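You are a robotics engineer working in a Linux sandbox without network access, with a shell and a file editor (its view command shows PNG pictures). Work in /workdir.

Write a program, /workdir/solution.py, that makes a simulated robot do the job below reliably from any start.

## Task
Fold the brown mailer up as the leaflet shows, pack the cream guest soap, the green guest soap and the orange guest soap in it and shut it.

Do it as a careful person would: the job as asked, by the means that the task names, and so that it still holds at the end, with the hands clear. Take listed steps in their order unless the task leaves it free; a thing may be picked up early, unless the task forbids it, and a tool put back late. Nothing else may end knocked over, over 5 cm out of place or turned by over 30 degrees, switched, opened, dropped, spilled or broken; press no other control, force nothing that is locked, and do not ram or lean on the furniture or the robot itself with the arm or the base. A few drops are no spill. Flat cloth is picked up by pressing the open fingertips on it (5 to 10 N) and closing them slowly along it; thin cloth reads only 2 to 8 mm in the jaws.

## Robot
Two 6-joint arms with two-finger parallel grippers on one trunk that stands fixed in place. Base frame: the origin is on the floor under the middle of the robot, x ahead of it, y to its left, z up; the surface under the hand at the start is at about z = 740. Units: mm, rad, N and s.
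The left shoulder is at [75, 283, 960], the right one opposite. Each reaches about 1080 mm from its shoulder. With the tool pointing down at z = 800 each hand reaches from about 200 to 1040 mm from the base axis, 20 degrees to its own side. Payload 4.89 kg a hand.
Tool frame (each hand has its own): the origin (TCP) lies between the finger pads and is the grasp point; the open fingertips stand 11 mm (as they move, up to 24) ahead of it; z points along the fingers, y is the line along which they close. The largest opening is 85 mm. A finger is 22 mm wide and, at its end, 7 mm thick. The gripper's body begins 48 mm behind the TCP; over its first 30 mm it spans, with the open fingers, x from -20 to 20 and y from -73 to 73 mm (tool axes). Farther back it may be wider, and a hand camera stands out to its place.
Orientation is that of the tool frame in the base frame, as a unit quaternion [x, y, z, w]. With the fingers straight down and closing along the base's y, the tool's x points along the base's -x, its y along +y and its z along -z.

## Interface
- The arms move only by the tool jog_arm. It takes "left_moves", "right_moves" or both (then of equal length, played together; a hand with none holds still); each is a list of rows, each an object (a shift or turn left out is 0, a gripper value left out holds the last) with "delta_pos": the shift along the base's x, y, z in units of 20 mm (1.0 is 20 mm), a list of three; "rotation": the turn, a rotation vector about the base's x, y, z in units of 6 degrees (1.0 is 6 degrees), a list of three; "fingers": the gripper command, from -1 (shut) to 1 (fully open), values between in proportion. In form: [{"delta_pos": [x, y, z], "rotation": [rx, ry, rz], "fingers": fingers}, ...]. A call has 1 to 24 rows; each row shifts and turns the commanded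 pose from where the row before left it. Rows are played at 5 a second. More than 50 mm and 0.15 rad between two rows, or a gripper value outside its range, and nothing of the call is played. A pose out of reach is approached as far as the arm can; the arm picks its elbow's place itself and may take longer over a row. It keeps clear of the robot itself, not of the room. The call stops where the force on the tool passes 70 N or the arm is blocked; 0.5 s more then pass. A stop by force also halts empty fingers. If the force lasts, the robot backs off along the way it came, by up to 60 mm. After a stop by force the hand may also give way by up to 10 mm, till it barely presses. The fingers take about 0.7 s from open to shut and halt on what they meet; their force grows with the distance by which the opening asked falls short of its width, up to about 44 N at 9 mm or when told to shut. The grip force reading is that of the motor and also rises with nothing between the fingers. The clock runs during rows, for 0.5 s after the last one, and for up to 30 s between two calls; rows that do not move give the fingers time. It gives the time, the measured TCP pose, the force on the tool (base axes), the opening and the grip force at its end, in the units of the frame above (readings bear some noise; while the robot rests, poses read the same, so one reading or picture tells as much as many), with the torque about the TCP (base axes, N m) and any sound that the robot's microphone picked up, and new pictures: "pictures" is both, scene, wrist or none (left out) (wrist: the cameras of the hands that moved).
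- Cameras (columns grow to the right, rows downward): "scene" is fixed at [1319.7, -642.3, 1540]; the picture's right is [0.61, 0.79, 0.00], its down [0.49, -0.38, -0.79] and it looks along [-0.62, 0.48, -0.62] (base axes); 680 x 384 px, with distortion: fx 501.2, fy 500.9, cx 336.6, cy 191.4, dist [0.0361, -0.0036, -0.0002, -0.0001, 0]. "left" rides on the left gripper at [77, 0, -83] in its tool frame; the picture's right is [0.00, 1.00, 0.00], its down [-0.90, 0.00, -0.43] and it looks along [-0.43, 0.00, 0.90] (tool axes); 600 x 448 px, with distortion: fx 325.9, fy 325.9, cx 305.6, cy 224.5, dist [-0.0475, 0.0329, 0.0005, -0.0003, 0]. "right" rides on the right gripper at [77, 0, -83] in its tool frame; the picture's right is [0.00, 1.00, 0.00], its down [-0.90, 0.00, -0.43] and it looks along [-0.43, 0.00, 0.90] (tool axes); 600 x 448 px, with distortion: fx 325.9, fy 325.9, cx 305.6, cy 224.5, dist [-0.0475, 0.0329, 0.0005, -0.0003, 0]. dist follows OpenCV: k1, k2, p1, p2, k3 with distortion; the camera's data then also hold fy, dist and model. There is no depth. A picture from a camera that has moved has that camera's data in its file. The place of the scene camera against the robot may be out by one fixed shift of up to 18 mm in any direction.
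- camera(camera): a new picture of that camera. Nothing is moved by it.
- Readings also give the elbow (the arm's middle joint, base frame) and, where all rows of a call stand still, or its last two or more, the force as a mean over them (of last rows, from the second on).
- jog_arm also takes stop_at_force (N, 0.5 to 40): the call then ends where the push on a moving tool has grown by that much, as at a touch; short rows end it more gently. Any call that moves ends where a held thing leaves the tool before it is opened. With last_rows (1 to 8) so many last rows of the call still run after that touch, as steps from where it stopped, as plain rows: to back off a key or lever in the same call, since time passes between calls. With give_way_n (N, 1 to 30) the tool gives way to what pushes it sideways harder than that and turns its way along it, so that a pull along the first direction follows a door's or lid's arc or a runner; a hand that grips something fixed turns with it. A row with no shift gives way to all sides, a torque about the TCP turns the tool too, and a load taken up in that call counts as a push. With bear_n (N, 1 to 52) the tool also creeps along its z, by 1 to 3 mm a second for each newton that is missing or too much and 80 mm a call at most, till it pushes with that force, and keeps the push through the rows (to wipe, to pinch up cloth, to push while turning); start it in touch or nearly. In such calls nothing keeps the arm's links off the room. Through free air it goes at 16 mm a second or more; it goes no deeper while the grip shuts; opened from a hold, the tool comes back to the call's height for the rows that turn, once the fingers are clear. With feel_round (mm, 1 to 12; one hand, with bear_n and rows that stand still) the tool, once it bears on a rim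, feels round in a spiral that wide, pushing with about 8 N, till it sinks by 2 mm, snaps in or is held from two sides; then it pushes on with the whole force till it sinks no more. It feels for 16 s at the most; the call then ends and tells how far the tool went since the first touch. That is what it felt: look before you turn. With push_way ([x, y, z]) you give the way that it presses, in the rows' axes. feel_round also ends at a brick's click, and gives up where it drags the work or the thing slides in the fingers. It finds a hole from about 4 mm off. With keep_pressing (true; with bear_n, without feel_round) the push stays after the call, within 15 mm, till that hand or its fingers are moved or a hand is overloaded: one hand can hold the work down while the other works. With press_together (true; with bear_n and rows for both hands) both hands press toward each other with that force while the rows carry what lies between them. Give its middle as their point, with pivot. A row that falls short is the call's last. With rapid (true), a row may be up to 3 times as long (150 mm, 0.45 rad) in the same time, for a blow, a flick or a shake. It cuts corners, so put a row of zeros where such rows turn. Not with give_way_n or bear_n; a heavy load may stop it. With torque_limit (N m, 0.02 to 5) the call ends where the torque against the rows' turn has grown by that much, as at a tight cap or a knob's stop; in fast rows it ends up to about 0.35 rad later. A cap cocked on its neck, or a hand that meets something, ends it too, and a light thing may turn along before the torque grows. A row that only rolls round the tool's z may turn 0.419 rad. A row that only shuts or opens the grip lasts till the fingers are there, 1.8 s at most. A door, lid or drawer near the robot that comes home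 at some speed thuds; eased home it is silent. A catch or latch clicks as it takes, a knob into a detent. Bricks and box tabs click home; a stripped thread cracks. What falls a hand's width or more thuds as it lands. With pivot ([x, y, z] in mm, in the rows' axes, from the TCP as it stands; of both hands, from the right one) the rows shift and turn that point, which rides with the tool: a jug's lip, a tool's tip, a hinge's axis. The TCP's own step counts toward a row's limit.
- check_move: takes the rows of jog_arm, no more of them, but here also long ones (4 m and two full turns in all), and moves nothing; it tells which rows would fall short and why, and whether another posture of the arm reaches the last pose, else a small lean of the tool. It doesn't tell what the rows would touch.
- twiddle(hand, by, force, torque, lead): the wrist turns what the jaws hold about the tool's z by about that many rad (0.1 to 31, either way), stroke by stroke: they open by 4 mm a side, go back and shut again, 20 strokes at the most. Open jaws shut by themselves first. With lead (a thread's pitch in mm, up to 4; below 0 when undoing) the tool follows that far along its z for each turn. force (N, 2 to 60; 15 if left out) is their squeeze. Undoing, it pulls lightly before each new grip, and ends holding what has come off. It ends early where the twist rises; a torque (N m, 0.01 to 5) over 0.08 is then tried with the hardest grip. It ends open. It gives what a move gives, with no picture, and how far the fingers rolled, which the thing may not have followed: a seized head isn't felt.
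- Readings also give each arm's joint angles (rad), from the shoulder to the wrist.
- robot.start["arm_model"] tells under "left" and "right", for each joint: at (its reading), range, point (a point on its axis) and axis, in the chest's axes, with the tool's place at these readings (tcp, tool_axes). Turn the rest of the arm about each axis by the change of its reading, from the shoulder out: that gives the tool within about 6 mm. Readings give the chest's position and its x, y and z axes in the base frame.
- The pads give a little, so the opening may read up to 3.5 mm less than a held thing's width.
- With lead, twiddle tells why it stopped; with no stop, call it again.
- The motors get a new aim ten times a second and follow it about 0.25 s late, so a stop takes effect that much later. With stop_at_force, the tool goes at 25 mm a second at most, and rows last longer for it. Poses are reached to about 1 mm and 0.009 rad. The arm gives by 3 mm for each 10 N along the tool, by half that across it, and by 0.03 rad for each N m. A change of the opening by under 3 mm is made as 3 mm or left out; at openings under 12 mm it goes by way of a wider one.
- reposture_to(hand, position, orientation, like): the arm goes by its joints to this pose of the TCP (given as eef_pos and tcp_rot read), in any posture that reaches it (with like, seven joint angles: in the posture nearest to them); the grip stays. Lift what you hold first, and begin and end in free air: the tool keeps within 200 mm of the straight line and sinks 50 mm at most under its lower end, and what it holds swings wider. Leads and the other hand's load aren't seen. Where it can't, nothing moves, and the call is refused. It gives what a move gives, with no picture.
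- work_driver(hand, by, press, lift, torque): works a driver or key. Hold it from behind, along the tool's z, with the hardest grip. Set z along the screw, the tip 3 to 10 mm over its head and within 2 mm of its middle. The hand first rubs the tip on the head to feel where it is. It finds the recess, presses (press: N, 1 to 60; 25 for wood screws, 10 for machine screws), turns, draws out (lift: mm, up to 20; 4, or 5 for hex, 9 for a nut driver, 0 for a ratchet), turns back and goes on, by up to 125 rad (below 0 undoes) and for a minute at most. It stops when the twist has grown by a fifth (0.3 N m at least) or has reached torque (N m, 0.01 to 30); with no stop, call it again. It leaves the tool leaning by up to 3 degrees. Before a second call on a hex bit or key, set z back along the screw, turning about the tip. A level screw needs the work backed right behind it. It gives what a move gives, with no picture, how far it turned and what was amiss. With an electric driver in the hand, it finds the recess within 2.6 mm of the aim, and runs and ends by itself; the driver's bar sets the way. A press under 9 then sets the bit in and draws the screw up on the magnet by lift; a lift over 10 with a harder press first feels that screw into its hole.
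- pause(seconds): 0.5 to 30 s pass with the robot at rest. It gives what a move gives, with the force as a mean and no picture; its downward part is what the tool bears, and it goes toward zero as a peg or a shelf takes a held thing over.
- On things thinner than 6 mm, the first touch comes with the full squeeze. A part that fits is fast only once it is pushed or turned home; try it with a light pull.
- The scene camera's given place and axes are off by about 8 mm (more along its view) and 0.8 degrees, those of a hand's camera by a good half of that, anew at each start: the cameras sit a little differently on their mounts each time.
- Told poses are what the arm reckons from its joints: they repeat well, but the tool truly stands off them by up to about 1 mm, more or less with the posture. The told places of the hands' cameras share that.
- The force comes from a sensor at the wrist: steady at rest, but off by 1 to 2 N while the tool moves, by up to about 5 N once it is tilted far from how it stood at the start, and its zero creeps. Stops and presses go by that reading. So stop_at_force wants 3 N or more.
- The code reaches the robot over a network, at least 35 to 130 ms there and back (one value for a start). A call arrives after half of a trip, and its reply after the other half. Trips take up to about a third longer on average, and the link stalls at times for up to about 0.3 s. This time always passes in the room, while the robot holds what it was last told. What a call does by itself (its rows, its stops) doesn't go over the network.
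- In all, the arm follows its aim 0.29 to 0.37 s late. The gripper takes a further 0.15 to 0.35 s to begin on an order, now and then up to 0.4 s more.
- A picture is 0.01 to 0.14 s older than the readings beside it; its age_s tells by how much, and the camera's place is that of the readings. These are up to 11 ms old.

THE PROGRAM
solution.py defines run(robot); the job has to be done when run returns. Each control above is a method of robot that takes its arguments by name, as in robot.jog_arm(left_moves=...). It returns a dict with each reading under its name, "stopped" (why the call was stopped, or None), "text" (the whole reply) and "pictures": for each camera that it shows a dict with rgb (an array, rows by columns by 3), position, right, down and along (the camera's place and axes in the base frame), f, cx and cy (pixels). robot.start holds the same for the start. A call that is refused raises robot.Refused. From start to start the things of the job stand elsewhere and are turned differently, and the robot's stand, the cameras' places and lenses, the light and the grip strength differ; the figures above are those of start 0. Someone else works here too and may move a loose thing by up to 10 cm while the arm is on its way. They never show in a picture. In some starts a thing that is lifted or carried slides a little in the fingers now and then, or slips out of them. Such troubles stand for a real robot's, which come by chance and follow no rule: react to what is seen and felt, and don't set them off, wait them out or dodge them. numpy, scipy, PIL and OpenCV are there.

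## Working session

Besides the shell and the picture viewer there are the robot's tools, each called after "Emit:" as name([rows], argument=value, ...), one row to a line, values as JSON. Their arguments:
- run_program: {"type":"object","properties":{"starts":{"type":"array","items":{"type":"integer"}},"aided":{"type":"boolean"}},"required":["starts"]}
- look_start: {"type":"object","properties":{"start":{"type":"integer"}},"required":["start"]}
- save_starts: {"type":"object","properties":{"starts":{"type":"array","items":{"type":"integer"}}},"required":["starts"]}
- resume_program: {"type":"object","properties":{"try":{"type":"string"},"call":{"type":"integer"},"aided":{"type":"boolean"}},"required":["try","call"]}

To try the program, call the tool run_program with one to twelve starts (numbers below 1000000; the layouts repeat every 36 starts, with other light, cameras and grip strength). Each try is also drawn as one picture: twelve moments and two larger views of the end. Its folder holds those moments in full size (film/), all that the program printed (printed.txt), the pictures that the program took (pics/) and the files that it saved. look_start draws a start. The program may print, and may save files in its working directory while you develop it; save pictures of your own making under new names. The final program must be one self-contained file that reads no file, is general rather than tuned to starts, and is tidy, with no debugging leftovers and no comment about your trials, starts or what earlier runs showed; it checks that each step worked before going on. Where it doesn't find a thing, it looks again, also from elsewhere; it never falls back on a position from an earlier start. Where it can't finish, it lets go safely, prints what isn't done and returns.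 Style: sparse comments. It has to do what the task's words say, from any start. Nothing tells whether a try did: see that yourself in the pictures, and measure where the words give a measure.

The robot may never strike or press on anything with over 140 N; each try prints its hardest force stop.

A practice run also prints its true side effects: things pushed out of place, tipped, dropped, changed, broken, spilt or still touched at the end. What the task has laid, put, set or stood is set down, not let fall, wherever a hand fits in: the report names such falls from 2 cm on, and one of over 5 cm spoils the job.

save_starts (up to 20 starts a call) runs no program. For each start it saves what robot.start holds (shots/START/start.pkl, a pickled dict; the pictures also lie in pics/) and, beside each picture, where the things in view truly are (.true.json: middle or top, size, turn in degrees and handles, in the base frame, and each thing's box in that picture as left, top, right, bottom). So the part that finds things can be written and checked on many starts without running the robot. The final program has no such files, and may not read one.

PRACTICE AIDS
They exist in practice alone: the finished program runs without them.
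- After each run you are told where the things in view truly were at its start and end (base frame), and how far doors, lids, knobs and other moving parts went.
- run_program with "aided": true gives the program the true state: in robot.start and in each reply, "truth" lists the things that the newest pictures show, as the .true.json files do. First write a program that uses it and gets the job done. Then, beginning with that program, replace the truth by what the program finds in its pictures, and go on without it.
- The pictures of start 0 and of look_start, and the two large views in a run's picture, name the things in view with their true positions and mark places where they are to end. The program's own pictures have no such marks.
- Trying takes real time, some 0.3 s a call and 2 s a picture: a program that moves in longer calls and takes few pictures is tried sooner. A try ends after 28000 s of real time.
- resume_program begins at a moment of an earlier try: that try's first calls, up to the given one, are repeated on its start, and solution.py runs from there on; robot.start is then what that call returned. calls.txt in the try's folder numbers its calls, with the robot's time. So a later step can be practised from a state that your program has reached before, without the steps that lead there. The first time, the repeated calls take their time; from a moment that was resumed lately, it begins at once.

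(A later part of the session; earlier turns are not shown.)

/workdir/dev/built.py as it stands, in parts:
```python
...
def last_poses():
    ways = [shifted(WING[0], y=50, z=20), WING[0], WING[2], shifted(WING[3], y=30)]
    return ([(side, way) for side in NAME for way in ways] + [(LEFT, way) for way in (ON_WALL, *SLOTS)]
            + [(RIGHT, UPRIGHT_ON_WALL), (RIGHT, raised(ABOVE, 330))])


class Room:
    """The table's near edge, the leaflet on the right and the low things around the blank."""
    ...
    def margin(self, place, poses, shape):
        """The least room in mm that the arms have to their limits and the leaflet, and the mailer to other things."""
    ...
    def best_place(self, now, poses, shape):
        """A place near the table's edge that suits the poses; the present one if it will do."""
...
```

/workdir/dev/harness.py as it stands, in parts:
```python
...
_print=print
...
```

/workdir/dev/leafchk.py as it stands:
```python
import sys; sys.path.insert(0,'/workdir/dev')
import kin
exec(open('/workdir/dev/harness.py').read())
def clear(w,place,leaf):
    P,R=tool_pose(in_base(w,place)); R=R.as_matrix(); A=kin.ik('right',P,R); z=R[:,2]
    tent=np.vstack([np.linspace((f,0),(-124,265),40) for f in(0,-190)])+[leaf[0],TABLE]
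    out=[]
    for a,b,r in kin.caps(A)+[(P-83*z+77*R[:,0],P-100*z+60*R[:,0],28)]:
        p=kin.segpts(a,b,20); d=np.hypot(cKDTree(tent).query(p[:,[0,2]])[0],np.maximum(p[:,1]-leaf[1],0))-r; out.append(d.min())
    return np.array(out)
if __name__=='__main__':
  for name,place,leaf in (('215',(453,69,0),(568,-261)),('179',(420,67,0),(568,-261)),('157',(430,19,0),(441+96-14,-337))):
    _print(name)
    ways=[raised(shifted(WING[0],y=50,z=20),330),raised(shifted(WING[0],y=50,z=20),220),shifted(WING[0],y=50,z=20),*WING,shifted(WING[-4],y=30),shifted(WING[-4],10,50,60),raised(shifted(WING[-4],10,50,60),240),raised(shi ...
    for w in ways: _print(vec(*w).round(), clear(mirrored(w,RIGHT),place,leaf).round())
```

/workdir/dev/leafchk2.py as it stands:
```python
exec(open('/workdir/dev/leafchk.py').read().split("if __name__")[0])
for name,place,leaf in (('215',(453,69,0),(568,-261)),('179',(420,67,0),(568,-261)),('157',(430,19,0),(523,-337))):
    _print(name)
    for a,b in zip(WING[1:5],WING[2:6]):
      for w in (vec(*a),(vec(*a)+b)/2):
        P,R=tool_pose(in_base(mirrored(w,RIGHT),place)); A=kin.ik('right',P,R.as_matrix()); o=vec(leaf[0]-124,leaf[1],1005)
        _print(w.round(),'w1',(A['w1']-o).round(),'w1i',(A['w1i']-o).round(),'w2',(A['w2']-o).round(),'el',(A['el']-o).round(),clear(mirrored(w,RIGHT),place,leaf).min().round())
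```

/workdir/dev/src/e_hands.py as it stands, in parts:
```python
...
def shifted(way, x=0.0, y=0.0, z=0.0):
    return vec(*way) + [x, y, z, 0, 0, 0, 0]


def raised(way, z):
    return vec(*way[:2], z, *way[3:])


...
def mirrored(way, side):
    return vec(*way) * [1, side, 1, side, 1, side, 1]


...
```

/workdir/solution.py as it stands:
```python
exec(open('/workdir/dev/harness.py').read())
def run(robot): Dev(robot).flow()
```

```bash
cd /workdir; dev/py dev/leafchk.py; dev/py dev/leafchk2.py; cat dev/kin.py | head -70; cat dev/harness.py
```

```text
215
[ -80.  161.  330. -130.    0.   32.    0.] [331. 581. 276. 272. 257. 165. 113.]
[ -80.  161.  220. -130.    0.   32.    0.] [331. 552. 184. 180. 152.  95.  39.]
[ -80.  161.  112. -130.    0.   32.    0.] [331. 479. 119. 114.  61.  50.  34.]
[ -80.  111.   92. -130.    0.   32.    0.] [349. 435.  90.  82.  74.  74.  85.]
[ -57.  120.   92. -135.    0.   32.    0.] [344. 428.  75.  68.  55.  55.  82.]
[ -40.  116.   92. -145.    8.   30.    0.] [344. 413.  40.  34.  51.  54.  96.]
[ -28.  105.   92. -150.   15.   25.    0.] [342. 392.  31.  29.  73.  92. 122.]
[ -22.   89.   92. -150.   20.   20.    0.] [338. 372.  46.  43. 101. 134. 147.]
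[ -25.   75.   92. -150.   24.   16.    0.] [334. 356.  65.  63. 126. 166. 167.]
[ -33.   63.   92. -150.   26.   14.    0.] [334. 349.  77.  73. 142. 183. 181.]
[ -28.  135.   92. -150.   15.   25.    0.] [339. 402.  36.  33.  55.  66.  92.]
[ -18.  155.  152. -150.   15.   25.    0.] [335. 438.  97.  94.  96.  71.  83.]
[ -18.  155.  240. -150.   15.   25.    0.] [335. 474. 185. 182. 179. 106. 104.]
[ -18.  155.  330. -150.   15.   25.    0.] [335. 492. 274. 272. 265. 167. 151.]
179
[ -80.  161.  330. -130.    0.   32.    0.] [333. 602. 291. 287. 266. 178. 121.]
[ -80.  161.  220. -130.    0.   32.    0.] [333. 575. 206. 201. 166. 113.  55.]
[ -80.  161.  112. -130.    0.   32.    0.] [333. 501. 148. 143.  86.  76.  39.]
[ -80.  111.   92. -130.    0.   32.    0.] [352. 451. 118. 110.  95.  95.  85.]
[ -57.  120.   92. -135.    0.   32.    0.] [347. 445. 103.  96.  74.  73.  77.]
[ -40.  116.   92. -145.    8.   30.    0.] [346. 431.  64.  57.  57.  57.  96.]
[ -28.  105.   92. -150.   15.   25.    0.] [351. 411.  40.  35.  77.  83. 120.]
[ -22.   89.   92. -150.   20.   20.    0.] [349. 390.  41.  39. 104. 123. 143.]
[ -25.   75.   92. -150.   24.   16.    0.] [347. 375.  53.  50. 127. 154. 163.]
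[ -33.   63.   92. -150.   26.   14.    0.] [347. 368.  64.  58. 142. 173. 178.]
[ -28.  135.   92. -150.   15.   25.    0.] [343. 421.  48.  43.  55.  56.  90.]
[ -18.  155.  152. -150.   15.   25.    0.] [337. 460. 103. 100.  92.  63.  71.]
[ -18.  155.  240. -150.   15.   25.    0.] [337. 496. 188. 185. 174. 103.  86.]
[ -18.  155.  330. -150.   15.   25.    0.] [337. 514. 277. 274. 261. 165. 138.]
157
[ -80.  161.  330. -130.    0.   32.    0.] [272. 573. 283. 281. 256. 174. 125.]
[ -80.  161.  220. -130.    0.   32.    0.] [272. 553. 191. 189. 151. 106.  61.]
[ -80.  161.  112. -130.    0.   32.    0.] [272. 488. 122. 120.  59.  53.  62.]
[ -80.  111.   92. -130.    0.   32.    0.] [293. 441.  90.  85.  82.  82. 113.]
[ -57.  120.   92. -135.    0.   32.    0.] [288. 433.  74.  70.  68.  68. 107.]
[ -40.  116.   92. -145.    8.   30.    0.] [290. 416.  40.  36.  73.  79. 123.]
[ -28.  105.   92. -150.   15.   25.    0.] [298. 394.  35.  33. 100. 123. 151.]
[ -22.   89.   92. -150.   20.   20.    0.] [304. 374.  58.  54. 130. 166. 176.]
[ -25.   75.   92. -150.   24.   16.    0.] [304. 360.  84.  78. 156. 197. 196.]
[ -33.   63.   92. -150.   26.   14.    0.] [306. 354.  99.  92. 172. 214. 210.]
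[ -28.  135.   92. -150.   15.   25.    0.] [289. 403.  39.  37.  81.  97. 121.]
[ -18.  155.  152. -150.   15.   25.    0.] [283. 437. 101.  99. 115. 101. 116.]
[ -18.  155.  240. -150.   15.   25.    0.] [283. 471. 189. 187. 193. 132. 137.]
[ -18.  155.  330. -150.   15.   25.    0.] [283. 487. 279. 277. 276. 187. 177.]
215
[ -57.  120.   92. -135.    0.   32.    0.] w1 [-111.  -79.   37.] w1i [-143.   44.   37.] w2 [-48.  69.  53.] el [-307. -131.  372.] 55.0
[ -48.  118.   92. -140.    4.   31.    0.] w1 [-86. -73.  47.] w1i [-118.   50.   47.] w2 [-22.  75.  54.] el [-299. -129.  371.] 49.0
[ -40.  116.   92. -145.    8.   30.    0.] w1 [-60. -67.  55.] w1i [-92.  56.  55.] w2 [ 4. 81. 55.] el [-289. -127.  368.] 34.0
[ -34.  110.   92. -148.   12.   28.    0.] w1 [-35. -52.  65.] w1i [-70.  70.  65.] w2 [26. 97. 58.] el [-277. -121.  365.] 27.0
[ -28.  105.   92. -150.   15.   25.    0.] w1 [-10. -37.  73.] w1i [-47.  85.  73.] w2 [ 48. 114.  59.] el [-264. -115.  360.] 29.0
[ -25.   97.   92. -150.   18.   22.    0.] w1 [  9. -19.  78.] w1i [-31. 101.  78.] w2 [ 62. 133.  61.] el [-253. -107.  356.] 35.0
[ -22.   89.   92. -150.   20.   20.    0.] w1 [28. -1. 83.] w1i [-15. 118.  83.] w2 [ 76. 152.  61.] el [-241.  -99.  351.] 43.0
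[ -24.   82.   92. -150.   22.   18.    0.] w1 [40. 14. 87.] w1i [ -6. 133.  87.] w2 [ 84. 168.  61.] el [-233.  -93.  347.] 52.0
179
[ -57.  120.   92. -135.    0.   32.    0.] w1 [-141.  -82.   36.] w1i [-176.   40.   36.] w2 [-81.  67.  53.] el [-328. -136.  376.] 73.0
[ -48.  118.   92. -140.    4.   31.    0.] w1 [-116.  -76.   46.] w1i [-151.   46.   46.] w2 [-55.  73.  54.] el [-321. -134.  375.] 62.0
[ -40.  116.   92. -145.    8.   30.    0.] w1 [-91. -70.  54.] w1i [-125.   52.   54.] w2 [-29.  79.  55.] el [-311. -131.  373.] 57.0
[ -34.  110.   92. -148.   12.   28.    0.] w1 [-66. -55.  64.] w1i [-102.   66.   64.] w2 [-7. 95. 58.] el [-299. -126.  370.] 43.0
[ -28.  105.   92. -150.   15.   25.    0.] w1 [-40. -40.  72.] w1i [-80.  81.  72.] w2 [ 15. 112.  59.] el [-286. -120.  367.] 35.0
[ -25.   97.   92. -150.   18.   22.    0.] w1 [-21. -22.  78.] w1i [-64.  98.  78.] w2 [ 29. 131.  61.] el [-274. -112.  363.] 35.0
[ -22.   89.   92. -150.   20.   20.    0.] w1 [-2. -4. 83.] w1i [-48. 115.  83.] w2 [ 43. 150.  61.] el [-262. -104.  358.] 39.0
[ -24.   82.   92. -150.   22.   18.    0.] w1 [10. 11. 86.] w1i [-39. 129.  86.] w2 [ 51. 166.  61.] el [-254.  -98.  355.] 43.0
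157
[ -57.  120.   92. -135.    0.   32.    0.] w1 [-108.  -44.   44.] w1i [-125.   81.   44.] w2 [-26.  95.  53.] el [-310.  -72.  379.] 68.0
[ -48.  118.   92. -140.    4.   31.    0.] w1 [-81. -39.  54.] w1i [-99.  87.  54.] w2 [  0. 101.  54.] el [-299.  -70.  378.] 51.0
[ -40.  116.   92. -145.    8.   30.    0.] w1 [-53. -33.  62.] w1i [-72.  93.  62.] w2 [ 26. 107.  55.] el [-285.  -68.  376.] 36.0
[ -34.  110.   92. -148.   12.   28.    0.] w1 [-27. -19.  70.] w1i [-50. 106.  70.] w2 [ 48. 123.  58.] el [-271.  -63.  374.] 30.0
[ -28.  105.   92. -150.   15.   25.    0.] w1 [-0. -5. 77.] w1i [-27. 120.  77.] w2 [ 70. 140.  59.] el [-255.  -58.  371.] 33.0
[ -25.   97.   92. -150.   18.   22.    0.] w1 [19. 12. 82.] w1i [-11. 135.  82.] w2 [ 84. 159.  61.] el [-242.  -52.  368.] 41.0
[ -22.   89.   92. -150.   20.   20.    0.] w1 [39. 30. 87.] w1i [  5. 152.  87.] w2 [ 98. 178.  61.] el [-228.  -45.  364.] 54.0
[ -24.   82.   92. -150.   22.   18.    0.] w1 [51. 44. 90.] w1i [ 14. 166.  90.] w2 [106. 194.  61.] el [-220.  -39.  361.] 65.0
import numpy as np
from scipy.spatial.transform import Rotation as Rot
Z=np.array([0,0,1.])
def ik(h,P,R,flip=False):
    """returns dict of points or None; R is a 3x3"""
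    s=1 if h=='left' else -1
    B=np.array([60,420.*s,960]); z=R[:,2]
    w2=P-242.1*z
    d=w2-B; r=np.hypot(d[0],d[1])
    if r<140: return None
    a=np.arctan2(d[1],d[0])+s*np.arcsin(134/r)
    e=np.array([np.cos(a),np.sin(a),0]); n=np.array([-e[1],e[0],0])
    k=np.cross(z,n); sin5=np.linalg.norm(k); k=k/sin5*(-1 if flip else 1)
    w1i=w2-100*k
    w1=w1i+s*127*n
    u,v=(w1-B)@e,w1[2]-960; D=np.hypot(u,v)
    Dc=min(D,816.9)
    b=np.arctan2(v,u)+np.arccos(np.clip((425**2+Dc*Dc-392**2)/(2*425*Dc),-1,1))
    el=B+425*(np.cos(b)*e+np.sin(b)*Z)-s*7*n
    j7=np.arctan2(-R[:,0]@np.cross(k,z)*1,-R[:,0]@k)
    return dict(B=B,n=n*s,el=el,w1=w1,w1i=w1i,w2=w2,k=k,D=D,j7=j7,sin5=sin5,P=P,R=R)
def caps(A):
    n=A['n'];el=A['el'];w1=A['w1'];k=A['k'];P=A['P'];R=A['R'];z=R[:,2]
    return [(A['B']-138*n,el-131*n,52),(el-20*n,el-140*n,58),(el,w1,42),(w1+20*n,w1-120*n,44),(A['w1i']-20*k,A['w2'],44),(A['w2']-20*z,P-95*z,44)]
def segpts(a,b,n=12): return a+np.linspace(0,1,n)[:,None]*(b-a)
def leaflet_clear(A,xt,ye):
    """xt: x of top edge, ye: y of its left edge"""
    m=1e9
    for a,b,r in caps(A):
        p=segpts(a,b,24)
        t=np.clip(((p[:,0]-xt)*124+(p[:,2]-1005)*-265)/(124**2+265**2),0,1)
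        d=np.sqrt((p[:,0]-xt-124*t)**2+(p[:,2]-1005+265*t)**2+np.maximum(p[:,1]-ye,0)**2)
        m=min(m,d.min()-r)
    return m
def arms_clear(A,B):
    m=1e9
    for a,b,r in caps(A):
        for c,d,q in caps(B):
            m=min(m,np.linalg.norm(segpts(a,b)[:,None]-segpts(c,d)[None],axis=2).min()-r-q)
    return m
import glob,pickle,time,json,os,sys
for f in sorted(glob.glob('/workdir/dev/src/*.py')): exec(compile(open(f).read(),f,'exec'))
np.set_printoptions(precision=1,suppress=True,linewidth=190)
_print=print
def print(*a,**k):
    _print(*a,**k,file=open('log.txt','a')) if 'robot_link' in sys.argv[0] or os.environ.get('X') is None and os.path.exists('solution.py') and not os.path.exists('dev') else _print(*a,**k)
def tname(n):
    n=n[13:].replace('left','L').replace('right','left').replace('L','right').replace('lid wing','wing').replace('tuck ','')
    return {'front wall':'front','back wall':'back'}.get(n,n)
def short(n): return n.replace('left ','L').replace('right ','R').replace(' wall','').replace('wall ','').replace(' ear','E')
class Spy:
    """wraps the robot: keeps truth, counts calls"""
    def __init__(s,robot): s.r=robot; s.start=robot.start; s.Refused=robot.Refused; s.ang={}; s.place=None; s.soaps={}; s.others={}; s.n=0; s.note(robot.start); s.t=robot.start.get('time',0)
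    def note(s,rep):
        for t in rep.get('truth',None) or []:
            if 'now' in t: s.ang[tname(t['name'])]=t['now']
            elif t['name']=='brown mailer': s.place=vec(*t['centre'][:2],(t['yaw']-90+90)%180-90)
            elif t['name'] in ('mailer leaflet','guest soap tray'):
                p=vec(*t['centre'],t['yaw'],t.get('tilt',0)); o=s.others.get(t['name'])
                if o is None or np.abs(p-o[0]).max()>1.5:
                    if o is not None: print('   MOVED',t['name'],p-o[0],'between',o[1],s.n)
                    s.others[t['name']]=[p,s.n]
                else: o[1]=s.n
            elif t['name'].endswith('soap'): s.soaps[t['name'].split()[0]]=vec(*t['centre'],t['yaw'],t['tilt'])
        s.t=rep.get('time',getattr(s,'t',0))
        st=rep.get('stopped')
        if st and 'left the tool' not in st: print('   STOP',s.n,st[:150])
        for k,v in rep.items():
            if 'out of reach' in k: print('   SHORT',s.n,k[:5],v[:110])
        return rep
    job=None; verbose=False
    def trace(s,k,kw,rep):
        h=s.job.hands; old=h.reply; h.reply=rep; out=f'{s.n} {k[:3]} t={rep["time"]:.0f}'
        for side in NAME:
            w=in_box(h.measured(side),h.place); f=h.force(side)
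            out+=f' {NAME[side][0].upper() if NAME[side]+"_moves" in kw else NAME[side][0]}'+' '.join(f'{v:.0f}' for v in w[:6]).join('[]')+f' w{h.width(side):.1f} F'+' '.join(f'{v:.0f}' for v in f).join('()')
        out+=' '+' '.join(l[:60] for l in rep['text'].splitlines() if 'heard' in l)
        if rep.get('stopped'): out+=' STOP '+rep['stopped'][:90]
        if rep.get('truth'): out+=' | '+' '.join(f'{short(tname(t["name"]))}={t["now"]:.0f}' for t in rep['truth'] if 'now' in t and abs(t['now'])>1.5)+(f' d={s.place-h.place}' if s.place is not None else '')
        h.reply=old; open('trace.txt','a').write(out+'\n')
        if s.verbose: print(out)
    def __getattr__(s,k):
        def f(**kw):
            s.n+=1; rep=s.note(getattr(s.r,k)(**kw))
            if k!='camera' and s.job: s.trace(k,kw,rep)
            return rep
        return f
TAG=f'{time.time():.0f}_{os.getpid()}_{np.random.randint(1000)}'
_find=find_soap; _packed=find_packed; SOAPLOG=[]
def soaplog(r,view,colour,centre,span,boxed):
    sc,p=r
    if hasattr(Dev,'me'):
        T=Dev.me.spy.soaps.get(colour)
        SOAPLOG.append(dict(view=(view.data,view.mount.copy()),colour=colour,centre=centre,span=span,boxed=boxed,truth=T,all=dict(Dev.me.spy.soaps),place=Dev.me.place.copy(),found=(sc,p))); pickle.dump(SOAPLOG,open(f'/workdir/dev/data/soap{TAG}.pkl','wb'))
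        e='' if T is None else f'err {vec(*(p[:2]-T[:2]),(p[2]-T[3]+90)%180-90)} z={T[2]:.0f} tilt={T[4]:.0f}'
        print(f'  {colour} {span} {sc:.2f}',in_box(vec(*p[:2],0,p[2],0,0,0),Dev.me.place)[[0,1,3]],e)
    return r
def find_soap(view,colour,centre,span): return soaplog(_find(view,colour,centre,span),view,colour,centre,span,False)
def find_packed(view,colour,place): return soaplog(_packed(view,colour,place),view,colour,place[:2],70,True)
class Dev(Job):
    use_truth=False; soap_truth=False; store=True
    def __init__(s,robot):
        s.spy=Spy(robot); super().__init__(s.spy); s.spy.job=s; Dev.me=s; s.seen={}; s.log=[]; s.states=[]; print('TAG',TAG)
    def refit(s,views,loose=(),calibrate=False,least=40):
        p0,a0=s.place.copy(),dict(s.angles)
        ok=super().refit(views,loose,calibrate,least)
        T=s.spy
        if s.store:
            s.log.append(dict(views=[(v.data,v.mount.copy()) for v in views],place0=p0,angles0=a0,loose=loose,cal=calibrate,place=T.place,angles=dict(T.ang),step=getattr(s,'step','')))
            pickle.dump(s.log,open(f'/workdir/dev/data/{TAG}.pkl','wb'))
        if T.place is not None:
            ch=' '.join(f'{short(k)}={v:.0f}' for k,v in T.ang.items() if k not in loose and abs(v-s.seen.get(k,0))>2.5 and not s.seen.update({k:v}))
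            print(f'  #{T.n}',ok,'moved',T.place-p0,'err',s.place-T.place,*[f'{short(k)}={T.ang.get(k,0):.0f}({s.angles.get(k,0)-T.ang.get(k,0):+.0f})' for k in loose],'|',ch,views[0].mount if calibrate else '')
            if s.use_truth:
                s.hands.place=T.place.copy(); s.angles.update({k:T.ang.get(k,0) for k in loose}); return True
        else: print(f'  #{T.n}',ok,s.place,*[f'{short(k)}={s.angles.get(k,0):.0f}' for k in loose])
        return ok
    def do(s,name,*a):
        s.step=name+str([x for x in a if isinstance(x,(int,str))]); open('trace.txt','a').write(s.step+'\n'); r=getattr(s,name)(*a); print(f'{s.step} -> {r if not isinstance(r,list) else 0} #{s.spy.n} t={s.spy.t:.0f}'); s.save(); return r
    def save(s):
        h=s.hands
        s.states.append(dict(t=h.reply['time'],p=vec(*h.reply['left_eef_pos'],*h.reply['right_eef_pos']),n=s.spy.n,aim=dict(h.aim),place=h.place.copy(),mounts={k:v.copy() for k,v in h.mounts.items()},angles=dict(s.angles),room=s.room and s.room.__dict__,ang=dict(s.spy.ang),last=dict(s.last_seen),extra=dict(sides=dict(s.sides),clicks_before=dict(s.clicks_before),clicks=h.clicks)))
        pickle.dump(s.states,open(f'/workdir/dev/states2/{TAG}.pkl','wb'))
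    def restore(s,n=None):
        S=[x for f in sorted(glob.glob('/workdir/dev/states2/*.pkl'))[::-1] for x in pickle.load(open(f,'rb')) if n in (None,x['n'])]
        r=s.hands.reply
        if 'left_eef_pos' not in r: r=s.hands.reply=s.spy.r.pause(seconds=0.5); s.spy.n+=1
        p=vec(*r['left_eef_pos'],*r['right_eef_pos']); x=min(S,key=lambda x:round(np.abs(x['p']-p).sum()+abs(x['t']-r['time'])/5)); n=x['n']
        h=s.hands; h.aim,h.place,h.mounts,s.angles,s.extra=x['aim'],x['place'],x['mounts'],x['angles'],x['extra']; s.spy.ang=x['ang']; s.seen=dict(x['ang']); s.last_seen=x.get('last',{}); s.spy.n+=n
        h.clicks=x['extra'].get('clicks',0); s.sides=x['extra'].get('sides',s.sides); s.clicks_before=x['extra'].get('clicks_before',{})
        if x['room']: s.room=Room.__new__(Room); s.room.__dict__=x['room']
        print('restored',n,np.abs(x['p']-p).max().round(1))
    def attempt(s,step,*a):
        def f(*a):
            try: return s.do(step.__name__,*a)
            except Blocked as e: print('  BLOCKED',step.__name__,f'#{s.spy.n}',str(e)[:100]); raise
        super().attempt(f,*a)
    def flow(s,first=0,last=99):
        try:
            for name,*st in list(s.steps())[first:last]: s.attempt(*st)
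            print('DONE'); _print('DONE')
        except Trouble as e: print('TROUBLE',name,e); _print('TROUBLE',name,e)
```

```bash
cd /workdir; cat dev/src/c_view.py dev/src/d_find.py; cat dev/runner.py; cat dev/work.py | tail -20
```

```text
# ---------------------------------------------------------------- pictures

def sample(image, pixels, outside=0.0):
    rows, columns = pixels[..., 1], pixels[..., 0]
    return ndimage.map_coordinates(image, [rows, columns], order=1, cval=outside)


class View:
    """A picture; mount is the camera's offset (mm) and twist (degrees) from its told pose."""

    def __init__(self, picture, mount):
        self.data, self.mount = picture, mount
        self.position = vec(*picture['position'])
        self.axes = vec(picture['right'], picture['down'], picture['along'])
        self.rgb = cv2.GaussianBlur(np.asarray(picture['rgb'], np.float32), (0, 0), 0.7)
        light = self.rgb.sum(2)
        self.brown = (self.rgb[..., 0] - self.rgb[..., 2]) / (light + 20)
        self.grey = np.log(light / 3 + 20)
        bright = light > 0.16 * np.percentile(light, 90)
        self.table = np.percentile(self.brown[bright], 25)
        self.lit = (bright | (self.brown > self.table + 0.08)).astype(np.float32)
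        self.detail = np.abs(self.grey - cv2.GaussianBlur(self.grey, (0, 0), 1.4))

    def project(self, points, mount=None):
        mount = self.mount if mount is None else mount
        twist = cv2.Rodrigues(np.radians(mount[3:]))[0]
        local = ((points - self.position) @ self.axes.T - mount[:3]) @ twist
        x, y = (np.clip(local[..., i] / np.maximum(local[..., 2], 1.0), -1.6, 1.6) for i in (0, 1))
        k1, k2, p1, p2, k3 = self.data['dist']
        r = x * x + y * y
        gain = 1 + r * (k1 + r * (k2 + r * k3))
        u = x * gain + 2 * p1 * x * y + p2 * (r + 2 * x * x)
        v = y * gain + 2 * p2 * x * y + p1 * (r + 2 * y * y)
        return np.stack([self.data['f'] * u + self.data['cx'], self.data['fy'] * v + self.data['cy']], -1)

    def from_above(self, image, xs, ys, height=0.0, outside=0.0):
        x, y = np.meshgrid(xs, ys, indexing='ij')
        return sample(image, self.project(np.stack([x, y, np.full_like(x, TABLE + height)], -1)), outside)


def outline_matches(view, place, angles, reach):
    """Pairs points of the mailer's outline with card-to-table edges found within reach pixels of them."""
    frames = panel_frames(angles)
    cover = np.zeros(view.brown.shape, np.uint8)
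    found = []
    for name, panel in PANELS.items():
        def seen(flat, height):
            return view.project(placed(on_panel(frames[name], flat, height), place))
        corners = np.vstack([seen(panel[3], 0), seen(panel[3], CARD)])
        cv2.fillConvexPoly(cover, cv2.convexHull((corners * 16).astype(np.int32)), 1, shift=4)
        if name in ('floor', 'back'):
            continue
        flat, direction = RIMS[name]
        low, high = seen(flat, 0), seen(flat, CARD)
        normal = (seen(flat + direction, 0) - low) @ vec([0, 1], [-1, 0])
        normal /= np.linalg.norm(normal, axis=1, keepdims=True) + 1e-9
        normal *= np.sign(((low + high - 2 * corners.mean(0)) * normal).sum(1))[:, None]
        upper = ((high - low) * normal).sum(1) > 0
        found.append((name, np.column_stack([flat, upper * CARD]), np.where(upper[:, None], high, low), normal))
    cover = cover.astype(np.float32)
    steps = np.arange(-reach - 3, reach + 3.1, 0.5)
    matches = []
    for name, flat, pixels, normal in found:
        free = sum(sample(cover, pixels + d * normal, 1.0) for d in (2, 4, 6)) < 0.5
        line = pixels[:, None] + steps[:, None] * normal[:, None]
        drop = -ndimage.gaussian_filter1d(sample(view.brown, line), 2.0, axis=1, order=1) * 5
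        drop *= ndimage.minimum_filter1d(sample(view.lit, line), 13, axis=1)
        best = drop[:, 6:-6].argmax(1) + 6
        good = free & (drop[np.arange(len(best)), best] > 0.03)
        rise = ndimage.gaussian_filter1d(sample(view.rgb[..., 2], line), 2.0, axis=1, order=1)
        best = np.where(np.abs(np.arange(len(steps)) - best[:, None] - 1) <= 4, rise, 0)[:, 1:-1].argmax(1) + 1
        before, peak, after = (rise[np.arange(len(best)), best + i] for i in (-1, 0, 1))
        good &= (peak > 1) & (peak >= before) & (peak >= after)
        offset = steps[best] + 0.25 * (after - before) / (2 * peak - before - after + 1e-9)
        edge = pixels + offset[:, None] * normal
        if good.any():
            matches.append((name, flat[good], edge[good], normal[good]))
    return matches


def fit_mailer(views, place, angles, loose=(), calibrate=False, known=False):
    """Refines the mailer's place, the loose angles and, to calibrate, the camera mount shared by the views.

    Gives the place, the angles and the outline points (box frame) that lie on edges in the pictures.
    """
    start = vec(*place, *[angles.get(name, 0.0) for name in loose], *(views[0].mount if calibrate else ()))
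    spread = vec(*vec(30, 30, 8) * (0.002 if known else 1), *[12] * len(loose), *[3, 3, 3, 0.4, 0.4, 0.4] * calibrate)

    def state(x):
        return x[:3], {**angles, **dict(zip(loose, x[3:]))}, x[-6:] if calibrate else None

    def misses(x):
        here, bent, mount = state(x)
        frames = panel_frames(bent)
        points, errors = [np.zeros((0, 3))], [np.zeros(0)]
        for view, matches in zip(views, matched):
            if matches:
                points.append(np.vstack([flat @ frames[name][0].T + frames[name][1] for name, flat, _, _ in matches]))
                edges, normals = (np.vstack([match[i] for match in matches]) for i in (2, 3))
                errors.append(((view.project(placed(points[-1], here), mount) - edges) * normals).sum(1))
        return np.vstack(points), np.concatenate(errors)

    x, limits = start, (start - 7 * spread, start + 7 * spread)
    for reach in (16, 10, 5, 3):
        matched = [outline_matches(view, *state(x)[:2], reach) for view in views]
        x = least_squares(lambda x: np.concatenate([misses(x)[1], (x - start) / spread]), x, bounds=limits,
                          loss='cauchy', f_scale=reach / 4, x_scale=spread, ftol=1e-5).x
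        if calibrate:
            views[0].mount[:] = x[-6:]
    points, errors = misses(x)
    return *state(x)[:2], points[np.abs(errors) < 1.5]


def edge_angle(view, place, angles, name):
    """The angle at which an upright panel's top edge lies on the dashes of the fluting; 0 if none show."""
    crease, axis, outline = PANELS[name][1:]
    flat = rim(outline, 0.7)[0]
    flat = flat[np.abs((flat - crease) @ [axis[1], axis[0]]) > 8]
    ripples = {0: 0.075}
    for angle in range(-29, 110, 3):
        frame = panel_frames({**angles, name: angle})[name]
        heights = on_panel(frame, flat, 0)[:, 2]
        top = flat[heights > heights.max() - 14]
        lines = sample(view.grey, view.project(placed([on_panel(frame, top, h) for h in (0, CARD / 2, CARD)], place)))
        ripples[angle] = np.median(np.abs(lines - ndimage.gaussian_filter1d(lines, 4, axis=1)), 1).max()
    return max(ripples, key=ripples.get)
def search_mailer(view, centre, span, yaws, angles):
    """The place near centre where the mailer's shape best covers brown and is ringed by table."""
    card = np.clip((view.brown - view.table - 0.08) / 0.04, -1, 1) * view.lit
    frames = panel_frames(angles)
    inside = []
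    for name, panel in PANELS.items():
        flat = rim(panel[3], 40)[0]
        inside.append(on_panel(frames[name], 0.8 * flat + 0.2 * flat.mean(0), CARD))
    inside = np.vstack(inside)
    grid = np.mgrid[-320:180:22, -264:265:22, 0:1].reshape(3, -1).T
    gap = cKDTree(inside[:, :2]).query(grid[:, :2])[0]
    ring = grid[(gap > 32) & (gap < 50) & (np.linalg.norm(grid[:, :2], axis=1) > 60)]
    shifts = np.mgrid[-span:span + 1:12, -span:span + 1:12, 0:1].reshape(3, -1).T
    best = (-np.inf, None)
    for yaw in yaws:
        within, around = (sample(card, view.project(shifts[:, None] + placed(points, (*centre, yaw)))).mean(1)
                          for points in (inside, ring))
        score = within - around
        if score.max() > best[0]:
            best = score.max(), vec(*(shifts[score.argmax(), :2] + centre), yaw)
    return best


def survey_table(views, place):
    """The table's near edge, and points of what else stands on it."""
    cell = 3.0
    xs, ys = place[0] + np.arange(-560, 200, cell), place[1] + np.arange(-400, 620, cell)
    blank = np.zeros((len(xs), len(ys)), np.uint8)
    for panel in PANELS.values():
        corners = placed([(*corner, 0) for corner in panel[3]], place)[:, :2]
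        cv2.fillConvexPoly(blank, ((corners - [xs[0], ys[0]])[:, ::-1] / cell).round().astype(np.int32), 1)
    apart = ndimage.distance_transform_edt(blank == 0) * cell
    sharp, steps = np.zeros(blank.shape, bool), np.zeros(len(xs))
    for view in views:
        hand, _ = ndimage.label(view.lit == 0)
        hand = ndimage.binary_dilation(np.isin(hand, hand[-1][hand[-1] > 0]), iterations=12)
        sharp |= view.from_above(view.detail * ~hand, xs, ys) > 0.04
        lane = view.from_above(view.grey, xs, place[1] + np.arange(-120, 120, cell), outside=np.nan)
        rise = np.median(np.abs(np.roll(lane, 2, 0) - np.roll(lane, -2, 0)), 1)
        steps = np.fmax(steps, rise * (xs < place[0] - 290))
    if not (steps > 0.25).any():
        return None, None
    first = np.flatnonzero(steps > 0.25)[-1]
    edge = xs[max(first - 3, 0) + steps[max(first - 3, 0):first + 1].argmax()]
    sharp &= (apart > 9) & (xs > edge + 20)[:, None]
    groups, _ = ndimage.label(ndimage.binary_dilation(sharp, iterations=2))
    sharp &= np.bincount(groups[sharp & (apart > 25)], minlength=groups.max() + 1)[groups] > 60
    rows, columns = np.nonzero(sharp)
    return edge, np.column_stack([xs[rows], ys[columns]])


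# Tints are (red over blue, green over both), with the table as white.
SOAPS = {'cream': (0.08, -0.02), 'green': (0.13, 0.29), 'orange': (0.75, -0.05)}
BAND_TINT, TRAY_TINT = (0.31, 0.01), (0.0, -0.04)


def match_soap(view, centre, span, colour_match):
    """The best score for a soap's banded top near centre, and its place with the yaw of its length.

    colour_match(rgb) gives a function that scores every spot from masks of the ends, the band and the whole window.
    """
    cell, half = (2.0, 25) if span < 150 else (3.0, 17)
    xs, ys = (centre[i] + np.arange(-span - 52, span + 53, cell) for i in (0, 1))
    white = np.percentile(view.rgb[(view.lit > 0) & (view.brown < view.table + 0.03)], 75, axis=0)
    rgb = np.dstack([view.from_above(view.rgb[..., i] / white[i], xs, ys, 25) for i in range(3)]).astype(np.float32)
    colour_score = colour_match(rgb)
    down, across = np.gradient(np.log(cv2.GaussianBlur(rgb, (0, 0), 0.6) + 0.1), cell, axis=(0, 1))
    edges = ((down + 1j * across) ** 2).sum(2)
    edges /= np.abs(edges) + 0.02 ** 2
    x, y = np.mgrid[-half:half + 1, -half:half + 1] * cell
    best = (-np.inf, None)
    for yaw in range(-90, 90, int(2 * cell)):
        c, s = cos_sin(yaw)
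        along, across = np.abs(c * x + s * y), np.abs(c * y - s * x)
        top, band = (np.clip(0.5 - d / cell, 0, 1) for d in (np.maximum(along - 35, across - 23), along - 17))
        ends, seams, sides = (np.clip(1 - np.abs(d) / cell, 0, 1) for d in (along - 35, along - 17, across - 23))
        lines = (ends + 1.5 * seams) * (across < 21) - sides * (along < 33)
        score = 0.6 * colour_score(top * (1 - band), top * band, (along < 42) & (across < 30))
        score += 0.4 * cv2.filter2D((edges * (c - 1j * s) ** 2).real, -1, lines / np.abs(lines).sum())
        score = score[half:-half, half:-half]
        i, j = np.unravel_index(score.argmax(), score.shape)
        if score[i, j] > best[0]:
            best = score[i, j], vec(xs[i + half], ys[j + half], yaw)
    return best


def mean_over(image, mask):
    return cv2.filter2D(image, -1, mask / mask.sum())


def find_soap(view, colour, centre, span):
    """A soap on the tray or the table."""
    def colour_match(rgb):
        tints = (rgb @ vec([1, -0.5], [0, 1], [-1, -0.5])).astype(np.float32)
        apart = {name: np.linalg.norm(tints - tint, axis=2) for name, tint in {**SOAPS, 'band': BAND_TINT}.items()}
        foreign = [apart[name] < apart['band'] - 0.06 for name in ('green', 'orange') if name != colour]
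        unfit = ((rgb.max(2) < 0.2) | np.any(foreign, 0)).astype(np.float32)

        def score(ends, band, window):
            pattern = ends[..., None] * (vec(*SOAPS[colour]) - TRAY_TINT) + band[..., None] * (vec(*BAND_TINT) - TRAY_TINT)
            pattern -= pattern[window].mean(0)
            energy = (pattern[window] ** 2).sum(1).mean()
            spread = (mean_over(tints ** 2, window) - mean_over(tints, window) ** 2).sum(2)
            match = sum(cv2.filter2D(tints[..., i], -1, pattern[..., i] * window / window.sum()) for i in (0, 1))
            gain = np.clip(match / energy, 0.3, 1.25)
            return (2 * gain * match - gain ** 2 * energy) / (spread + 0.05 * energy) - 2 * mean_over(unfit, ends + band)
        return score
    return match_soap(view, centre, span, colour_match)


def find_packed(view, colour, place):
    """A soap in the shade of the box, told by how its colour differs from the card's."""
    def colour_match(rgb):
        x, y = np.indices(rgb.shape[:2]) * 2.0 - len(rgb) + 1
        c, s = cos_sin(place[2])
        inside = (np.abs(c * x + s * y) < 54) & (np.abs(c * y - s * x) < 90)
        red, green, _ = np.log(cv2.GaussianBlur(rgb, (0, 0), 0.8) + 0.04).transpose(2, 0, 1)
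        greener, brighter = (d - np.percentile(d[inside], 50) for d in (green - red, red))
        own = {'cream': (greener > 0.1) & (greener < 0.38) & (brighter > 0.4), 'green': greener > 0.36,
               'orange': (greener < -0.2) & (brighter > 0)}[colour]
        own = (own & inside).astype(np.float32)
        return lambda ends, band, window: 1.5 * (mean_over(own, ends) - mean_over(own, window - ends)) - 0.5
    return match_soap(view, place[:2], 70, colour_match)
exec(open('/workdir/dev/harness.py').read())
def run(robot): Dev(robot).flow()
        depth=14 if y else 11
        w,tilt=pick_pose(V(*t['centre'][:2],766-depth+2),t['yaw']); w=b.local(w); print(w,tilt)
        b.go('',left=[up(b.here('left'),140),up(w,140),up(w,60)],pictures='wrist',turn=8)
        b.go('down',left=[w],step=15,settle=1)
        w[2]-=2
        b.go('grip',left=[opened(w,0)],settle=4,pictures='wrist')
        P=lambda y,z,o=0:V(-2,y,z,-180,tilt,0,o)
        b.go('lift',left=[opened(up(w,60),0),opened(up(w,95),0)],pictures='wrist')
        b.go('carry',left=[P(150,95),P(37*y,95)],pictures='wrist')
        if y:
            b.go('set',left=[P(37*y,40),P(37*y,25-depth+1)],step=12,settle=1,pictures='wrist')
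            b.go('open',left=[P(37*y,25-depth+1,52)],settle=3)
            b.go('push',left=[P(37*y,22,52),P(55*y,22,52)],step=6,settle=1,pictures='wrist')
            b.go('up',left=[P(50*y,22,52),P(50*y,100,52)],pictures='wrist')
        else:
            b.go('set',left=[P(0,45),P(0,26)],step=10,settle=1,pictures='wrist')
            b.go('open',left=[P(0,26,50)],settle=3)
            b.go('up',left=[P(0,100,50)],pictures='both')
        print([(t['name'][:2],b.local(V(*t['centre'],t['yaw'],0,0,0))[:4],t['tilt']) for t in b.last['truth'] if t['name'].endswith('soap')])
        b.go('',left=[P(150,140,62)])
```

```bash
cd /workdir; cat dev/place_test.py; echo ------; cat dev/dry.py | head -60; ls dev/states2 | wc -l; ls runs | tail -30; df -h /workdir | tail -1
```

```text
exec(open('/workdir/dev/flat_test.py').read().split("if __name__")[0])
for k in range(36):
    r=room(k); p=r.route(r.start,r.flat_place(r.start),FLAT_SHAPE)[-1]; o=[p[:2]-[r.edge,0],vec(r.margin(p,P,FLAT_SHAPE))]
    for poses,shape in ((side_poses(RIGHT),WALLED_SHAPE),(side_poses(LEFT),WALLED_SHAPE),(last_poses(),BOX_SHAPE)):
        g=r.best_place(p,poses,shape); route=r.route(p,g,shape) if g is not p else [p]; p=route[-1]; o+=['|',p[:2]-[r.edge,0],vec(r.margin(p,poses,shape)),vec(min(r.margin(q,[],shape) for q in route)+12),'' if np.abs(p-g).max()<3 else 'MISS']
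    _print(k,int(r.edge),*o)
------
import sys; sys.path.insert(0,'/workdir/dev')
import kin, model as M
exec(open('/workdir/dev/harness.py').read())
L=pickle.load(open('/workdir/dev/layouts.pkl','rb'))
SO={}
def find_soap(v,c,*a): return 1,SO[c]
class Fake:
    start=dict(left_eef_pos=[632,349,1025],left_tcp_rot=[0,1,0,0],right_eef_pos=[626,-137,1073],right_tcp_rot=[0,1,0,0],left_grip_width=85,right_grip_width=85)
def arm(side,w):
    P,R=tool_pose(w); R=R.as_matrix(); A=kin.ik(NAME[side],P,R); z=R[:,2]
    c=kin.caps(A)+[(P-95*z,P-55*z,40),(P-83*z+77*R[:,0],P-100*z+60*R[:,0],28)]
    A['pts']=np.vstack([kin.segpts(a,b) for a,b,r in c]); A['r']=np.repeat([r for a,b,r in c],12); return A
class DryHands(Hands):
    def width(s,side): return 9.2
    def wait(s,t): pass
    def view(s,side): return None
    def hold(s,side,way,force,push=(0,0)): s.go(**{NAME[side]:[shifted(way,z=14),way]})
    def play(s,todo,carrying,options):
        for i in range(max(map(len,todo.values()))):
            for side,ws in todo.items(): s.aim[side]=ws[i]
            s.job.check(list(todo)); s.job.rows+=1
        s.clicks+=1; return True
class Dry(Job):
    rows=0
    def __init__(s,k):
        super().__init__(Fake); s.hands=DryHands(Fake); s.hands.job=s; s.l=l=L[k]; s.worst={}; s.pl=[]; s.k=k; s.step=''
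        s.hands.place=vec(*l['m'],0); s.hands.aim={LEFT:vec(632,349,1140,0,0,0,85),RIGHT:vec(626,-137,1140,0,0,0,85)}
        C=l['C']; tray=np.vstack([np.linspace(C[a],C[b],40) for a,b in((0,1),(1,3),(3,2),(2,0))])
        leaf=np.vstack([np.linspace(l['leaf']+[-d,0],l['leaf']+[-d,-250],80) for d in range(0,190,20)])
        s.room=Room(l['m'][0]-430,np.vstack([tray,leaf]),s.place)
    def refit(s,*a,**k): return True
    def spot_soap(s,colour,near): s.view_from(LEFT,in_box(within_reach(vec(max(near[0]-20,330),min(near[1],480),TABLE+300,0,0,0,85)),s.place)); return SO[colour]
    def holding_soap(s): return True
    def stands(s,v,name,least): s.angles[name]=88; return True
    def pinch(s,side,ways): s.hands.go(**{NAME[side]:ways}); return True
    def note(s,what,v,info=''):
        k=(s.step,what)
        if v<s.worst.get(k,(1e9,))[0]: s.worst[k]=(v,info)
    def check(s,sides):
        h=s.hands; A={side:arm(side,h.aim[side]) for side in NAME}
        d=np.linalg.norm(A[1]['pts'][:,None]-A[-1]['pts'][None],axis=2)-A[1]['r'][:,None]-A[-1]['r'][None]
        i,j=np.unravel_index(d.argmin(),d.shape)
        s.note('arms',d.min(),f'{i//12},{j//12} L{h.here(1).round()} R{h.here(-1).round()}')
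        for side in sides:
            w=h.aim[side]; hd,st,_=arm_joints(side,w); n=NAME[side][0]; info=n+str(h.here(side).round())
            s.note('reach',817-st,info); s.note('near',st-118,info); s.note('wrist',175-abs(w[3]-hd),info)
            if side==RIGHT:
                p=A[side]['pts']; lf=s.l['leaf']; tent=np.vstack([np.linspace((f,0),(-124,265),40) for f in(0,-190)])+[lf[0],TABLE]
                s.note('leaflet',(np.hypot(cKDTree(tent).query(p[:,[0,2]])[0],np.maximum(p[:,1]-lf[1],0))-A[side]['r']).min(),info)
            if s.tall and s.angles.get('back',0)>40 and h.here(side)[2]<260:
                P=np.vstack(list(M.placed(h.here(side)).values()))[::3]; F=panel_frames(s.angles)
                for nm in ('lid','flap','left wing','right wing'):
                    g=np.array(PANELS[nm][3],float); c=g.mean(0); q=np.vstack([c+(rim(g,8)[0]-c)*f for f in(1,.75,.5,.25)])
                    s.note('touch '+nm,cKDTree(on_panel(F[nm],q,1.5)).query(P,distance_upper_bound=50)[0].min(),info)
    def do(s,name,*a):
        s.step=name+(str(a[0]) if len(a)==1 else ''); return getattr(s,name)(*a)
LIM={'arms':22,'reach':8,'near':15,'wrist':2.5,'leaflet':22}
def dry(k,flow,tall=False):
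    j=Dry(k); j.tall=tall; flow(j); return j
def report(ks,flow,tall=False):
87
069_start102
069_start103
069_start104
069_start106
069_start73
069_start77
069_start78
069_start85
069_start86
069_start94
070_start108
070_start109
070_start113
070_start121
070_start122
070_start128
070_start130
070_start137
070_start138
070_start143
071_start144
071_start145
071_start149
071_start157
071_start158
071_start166
071_start179
071_start215
072_start149
073_start149
/dev/vda        252G  6.3G   75G   8% /
```

```bash
cd /workdir; cat > dev/leafchk3.py <<'E'
exec(open('/workdir/dev/leafchk.py').read().split("if __name__")[0])
seen=set()
def poses(dz):
    ways = [shifted(WING[0], y=50, z=20), WING[0], *[shifted(w,z=-dz) for w in (WING[2], (vec(*WING[2])+WING[3])/2, WING[3])], shifted(WING[3], y=30)]
    return ([(side, way) for side in NAME for way in ways] + [(LEFT, way) for way in (ON_WALL, *SLOTS)]
            + [(RIGHT, UPRIGHT_ON_WALL), (RIGHT, raised(ABOVE, 330))])
for f in sorted(glob.glob('/workdir/dev/states2/*.pkl'))[::-1]:
    S=pickle.load(open(f,'rb'))
    if len(S)<14 or not S[0]['room']: continue
    r=Room.__new__(Room); r.__dict__=S[0]['room']; key=tuple((r.start[:2]/4).round())
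    if key in seen: continue
    seen.add(key)
    x=[x for x in S if x['extra'].get('sides',{}).get(LEFT)=='rolled']
    if not x: continue
    p=x[0]['place']; out=[r.start[:2].round(),int(r.edge),r.leaflet.round(),'at',p[:2].round()]
    for P in (last_poses(),poses(20)):
        g=r.best_place(p,P,BOX_SHAPE)
        c=min(clear(mirrored(w,RIGHT),g,r.leaflet).min() for a,b in zip(WING,WING[1:]) for w in np.linspace(a,b,3))
        out+=['|',g[:2].round(),'same' if g is p else 'move',int(r.margin(g,last_poses(),BOX_SHAPE)),'clr',int(c)]
    _print(*out)
E
dev/py dev/leafchk3.py
```

```text
[789. -63.] 363 [ 595. -283.] at [422.  24.] | [422.  24.] same 38 clr 47 | [422.  24.] same 38 clr 47
[ 788. -208.] 363 [ 633. -425.] at [420.   5.] | [420.   5.] same 44 clr 98 | [420.   5.] same 44 clr 98
[788. -58.] 363 [ 567. -257.] at [524.  10.] | [453.  68.] move 32 clr 26 | [421.  44.] move 24 clr 34
[740. -64.] 314 [ 564. -281.] at [476.  22.] | [435.  44.] move 34 clr 34 | [405.  20.] move 31 clr 40
[ 740. -111.] 314 [ 525. -331.] at [434.  20.] | [434.  20.] same 30 clr 29 | [435. 164.] move 37 clr 30
[739. -59.] 314 [ 521. -276.] at [435.  22.] | [404.  44.] move 31 clr 30 | [372.  20.] move 16 clr 32
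[ 887. -209.] 462 [ 699. -438.] at [520.  -5.] | [520.  -5.] same 80 clr 89 | [520.  -5.] same 80 clr 89
[ 738. -109.] 309 [ 517. -326.] at [430.   9.] | [430.   9.] same 26 clr 30 | [430. 176.] move 27 clr 31
[ 789. -211.] 363 [ 634. -434.] at [426.   9.] | [426.   9.] same 55 clr 105 | [426.   9.] same 55 clr 105
[738. -60.] 312 [ 553. -274.] at [471.  22.] | [433.  56.] move 35 clr 30 | [403.  32.] move 27 clr 39
[739. -58.] 314 [ 518. -275.] at [435.  22.] | [404.  44.] move 31 clr 29 | [372.  20.] move 17 clr 30
[ 839. -209.] 413 [ 687. -426.] at [534.  -4.] | [534.  -4.] same 53 clr 69 | [534.  -4.] same 53 clr 69
[ 889. -111.] 463 [ 707. -331.] at [522.   7.] | [522.   7.] same 67 clr 58 | [522.   7.] same 67 clr 58
[ 789. -261.] 364 [ 616. -487.] at [526.  -3.] | [526.  -3.] same 75 clr 76 | [526.  -3.] same 75 clr 76
[ 839. -110.] 414 [ 633. -336.] at [471.   5.] | [471.   5.] same 62 clr 49 | [471.   5.] same 62 clr 49
[ 839. -258.] 414 [ 651. -484.] at [532. -10.] | [532. -10.] same 75 clr 84 | [532. -10.] same 75 clr 84
[ 739. -109.] 314 [ 569. -338.] at [371. -81.] | [404. -28.] move 40 clr 49 | [404. -28.] move 40 clr 49
[ 738. -111.] 312 [ 583. -328.] at [367. -76.] | [403. -28.] move 34 clr 51 | [403. -28.] move 34 clr 51
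[ 838. -110.] 413 [ 629. -324.] at [473.  10.] | [473.  10.] same 54 clr 47 | [473.  10.] same 54 clr 47
[ 742. -215.] 313 [ 587. -426.] at [402. -38.] | [402. -38.] same 44 clr 75 | [402. -38.] same 44 clr 75
[ 788. -106.] 363 [ 624. -341.] at [452.  23.] | [452.  23.] same 64 clr 51 | [452.  23.] same 64 clr 51
[ 789. -160.] 363 [ 565. -383.] at [452.  18.] | [452.  18.] same 40 clr 36 | [422.  20.] move 53 clr 48
[ 790. -109.] 365 [ 578. -320.] at [458.  23.] | [458.  23.] same 43 clr 37 | [423.  20.] move 53 clr 44
[ 839. -260.] 414 [ 627. -480.] at [573.   7.] | [573.   7.] same 50 clr 60 | [573.   7.] same 50 clr 60
[ 890. -269.] 462 [ 717. -483.] at [583.  -2.] | [583.  -2.] same 48 clr 96 | [583.  -2.] same 48 clr 96
[ 837. -110.] 412 [ 685. -330.] at [470.  11.] | [470.  11.] same 76 clr 67 | [470.  11.] same 76 clr 67
[ 890. -159.] 464 [ 738. -394.] at [583.  -5.] | [583.  -5.] same 49 clr 60 | [583.  -5.] same 49 clr 60
[787. -58.] 362 [ 590. -275.] at [420.  31.] | [420.  31.] same 36 clr 44 | [420.  31.] same 36 clr 44
```

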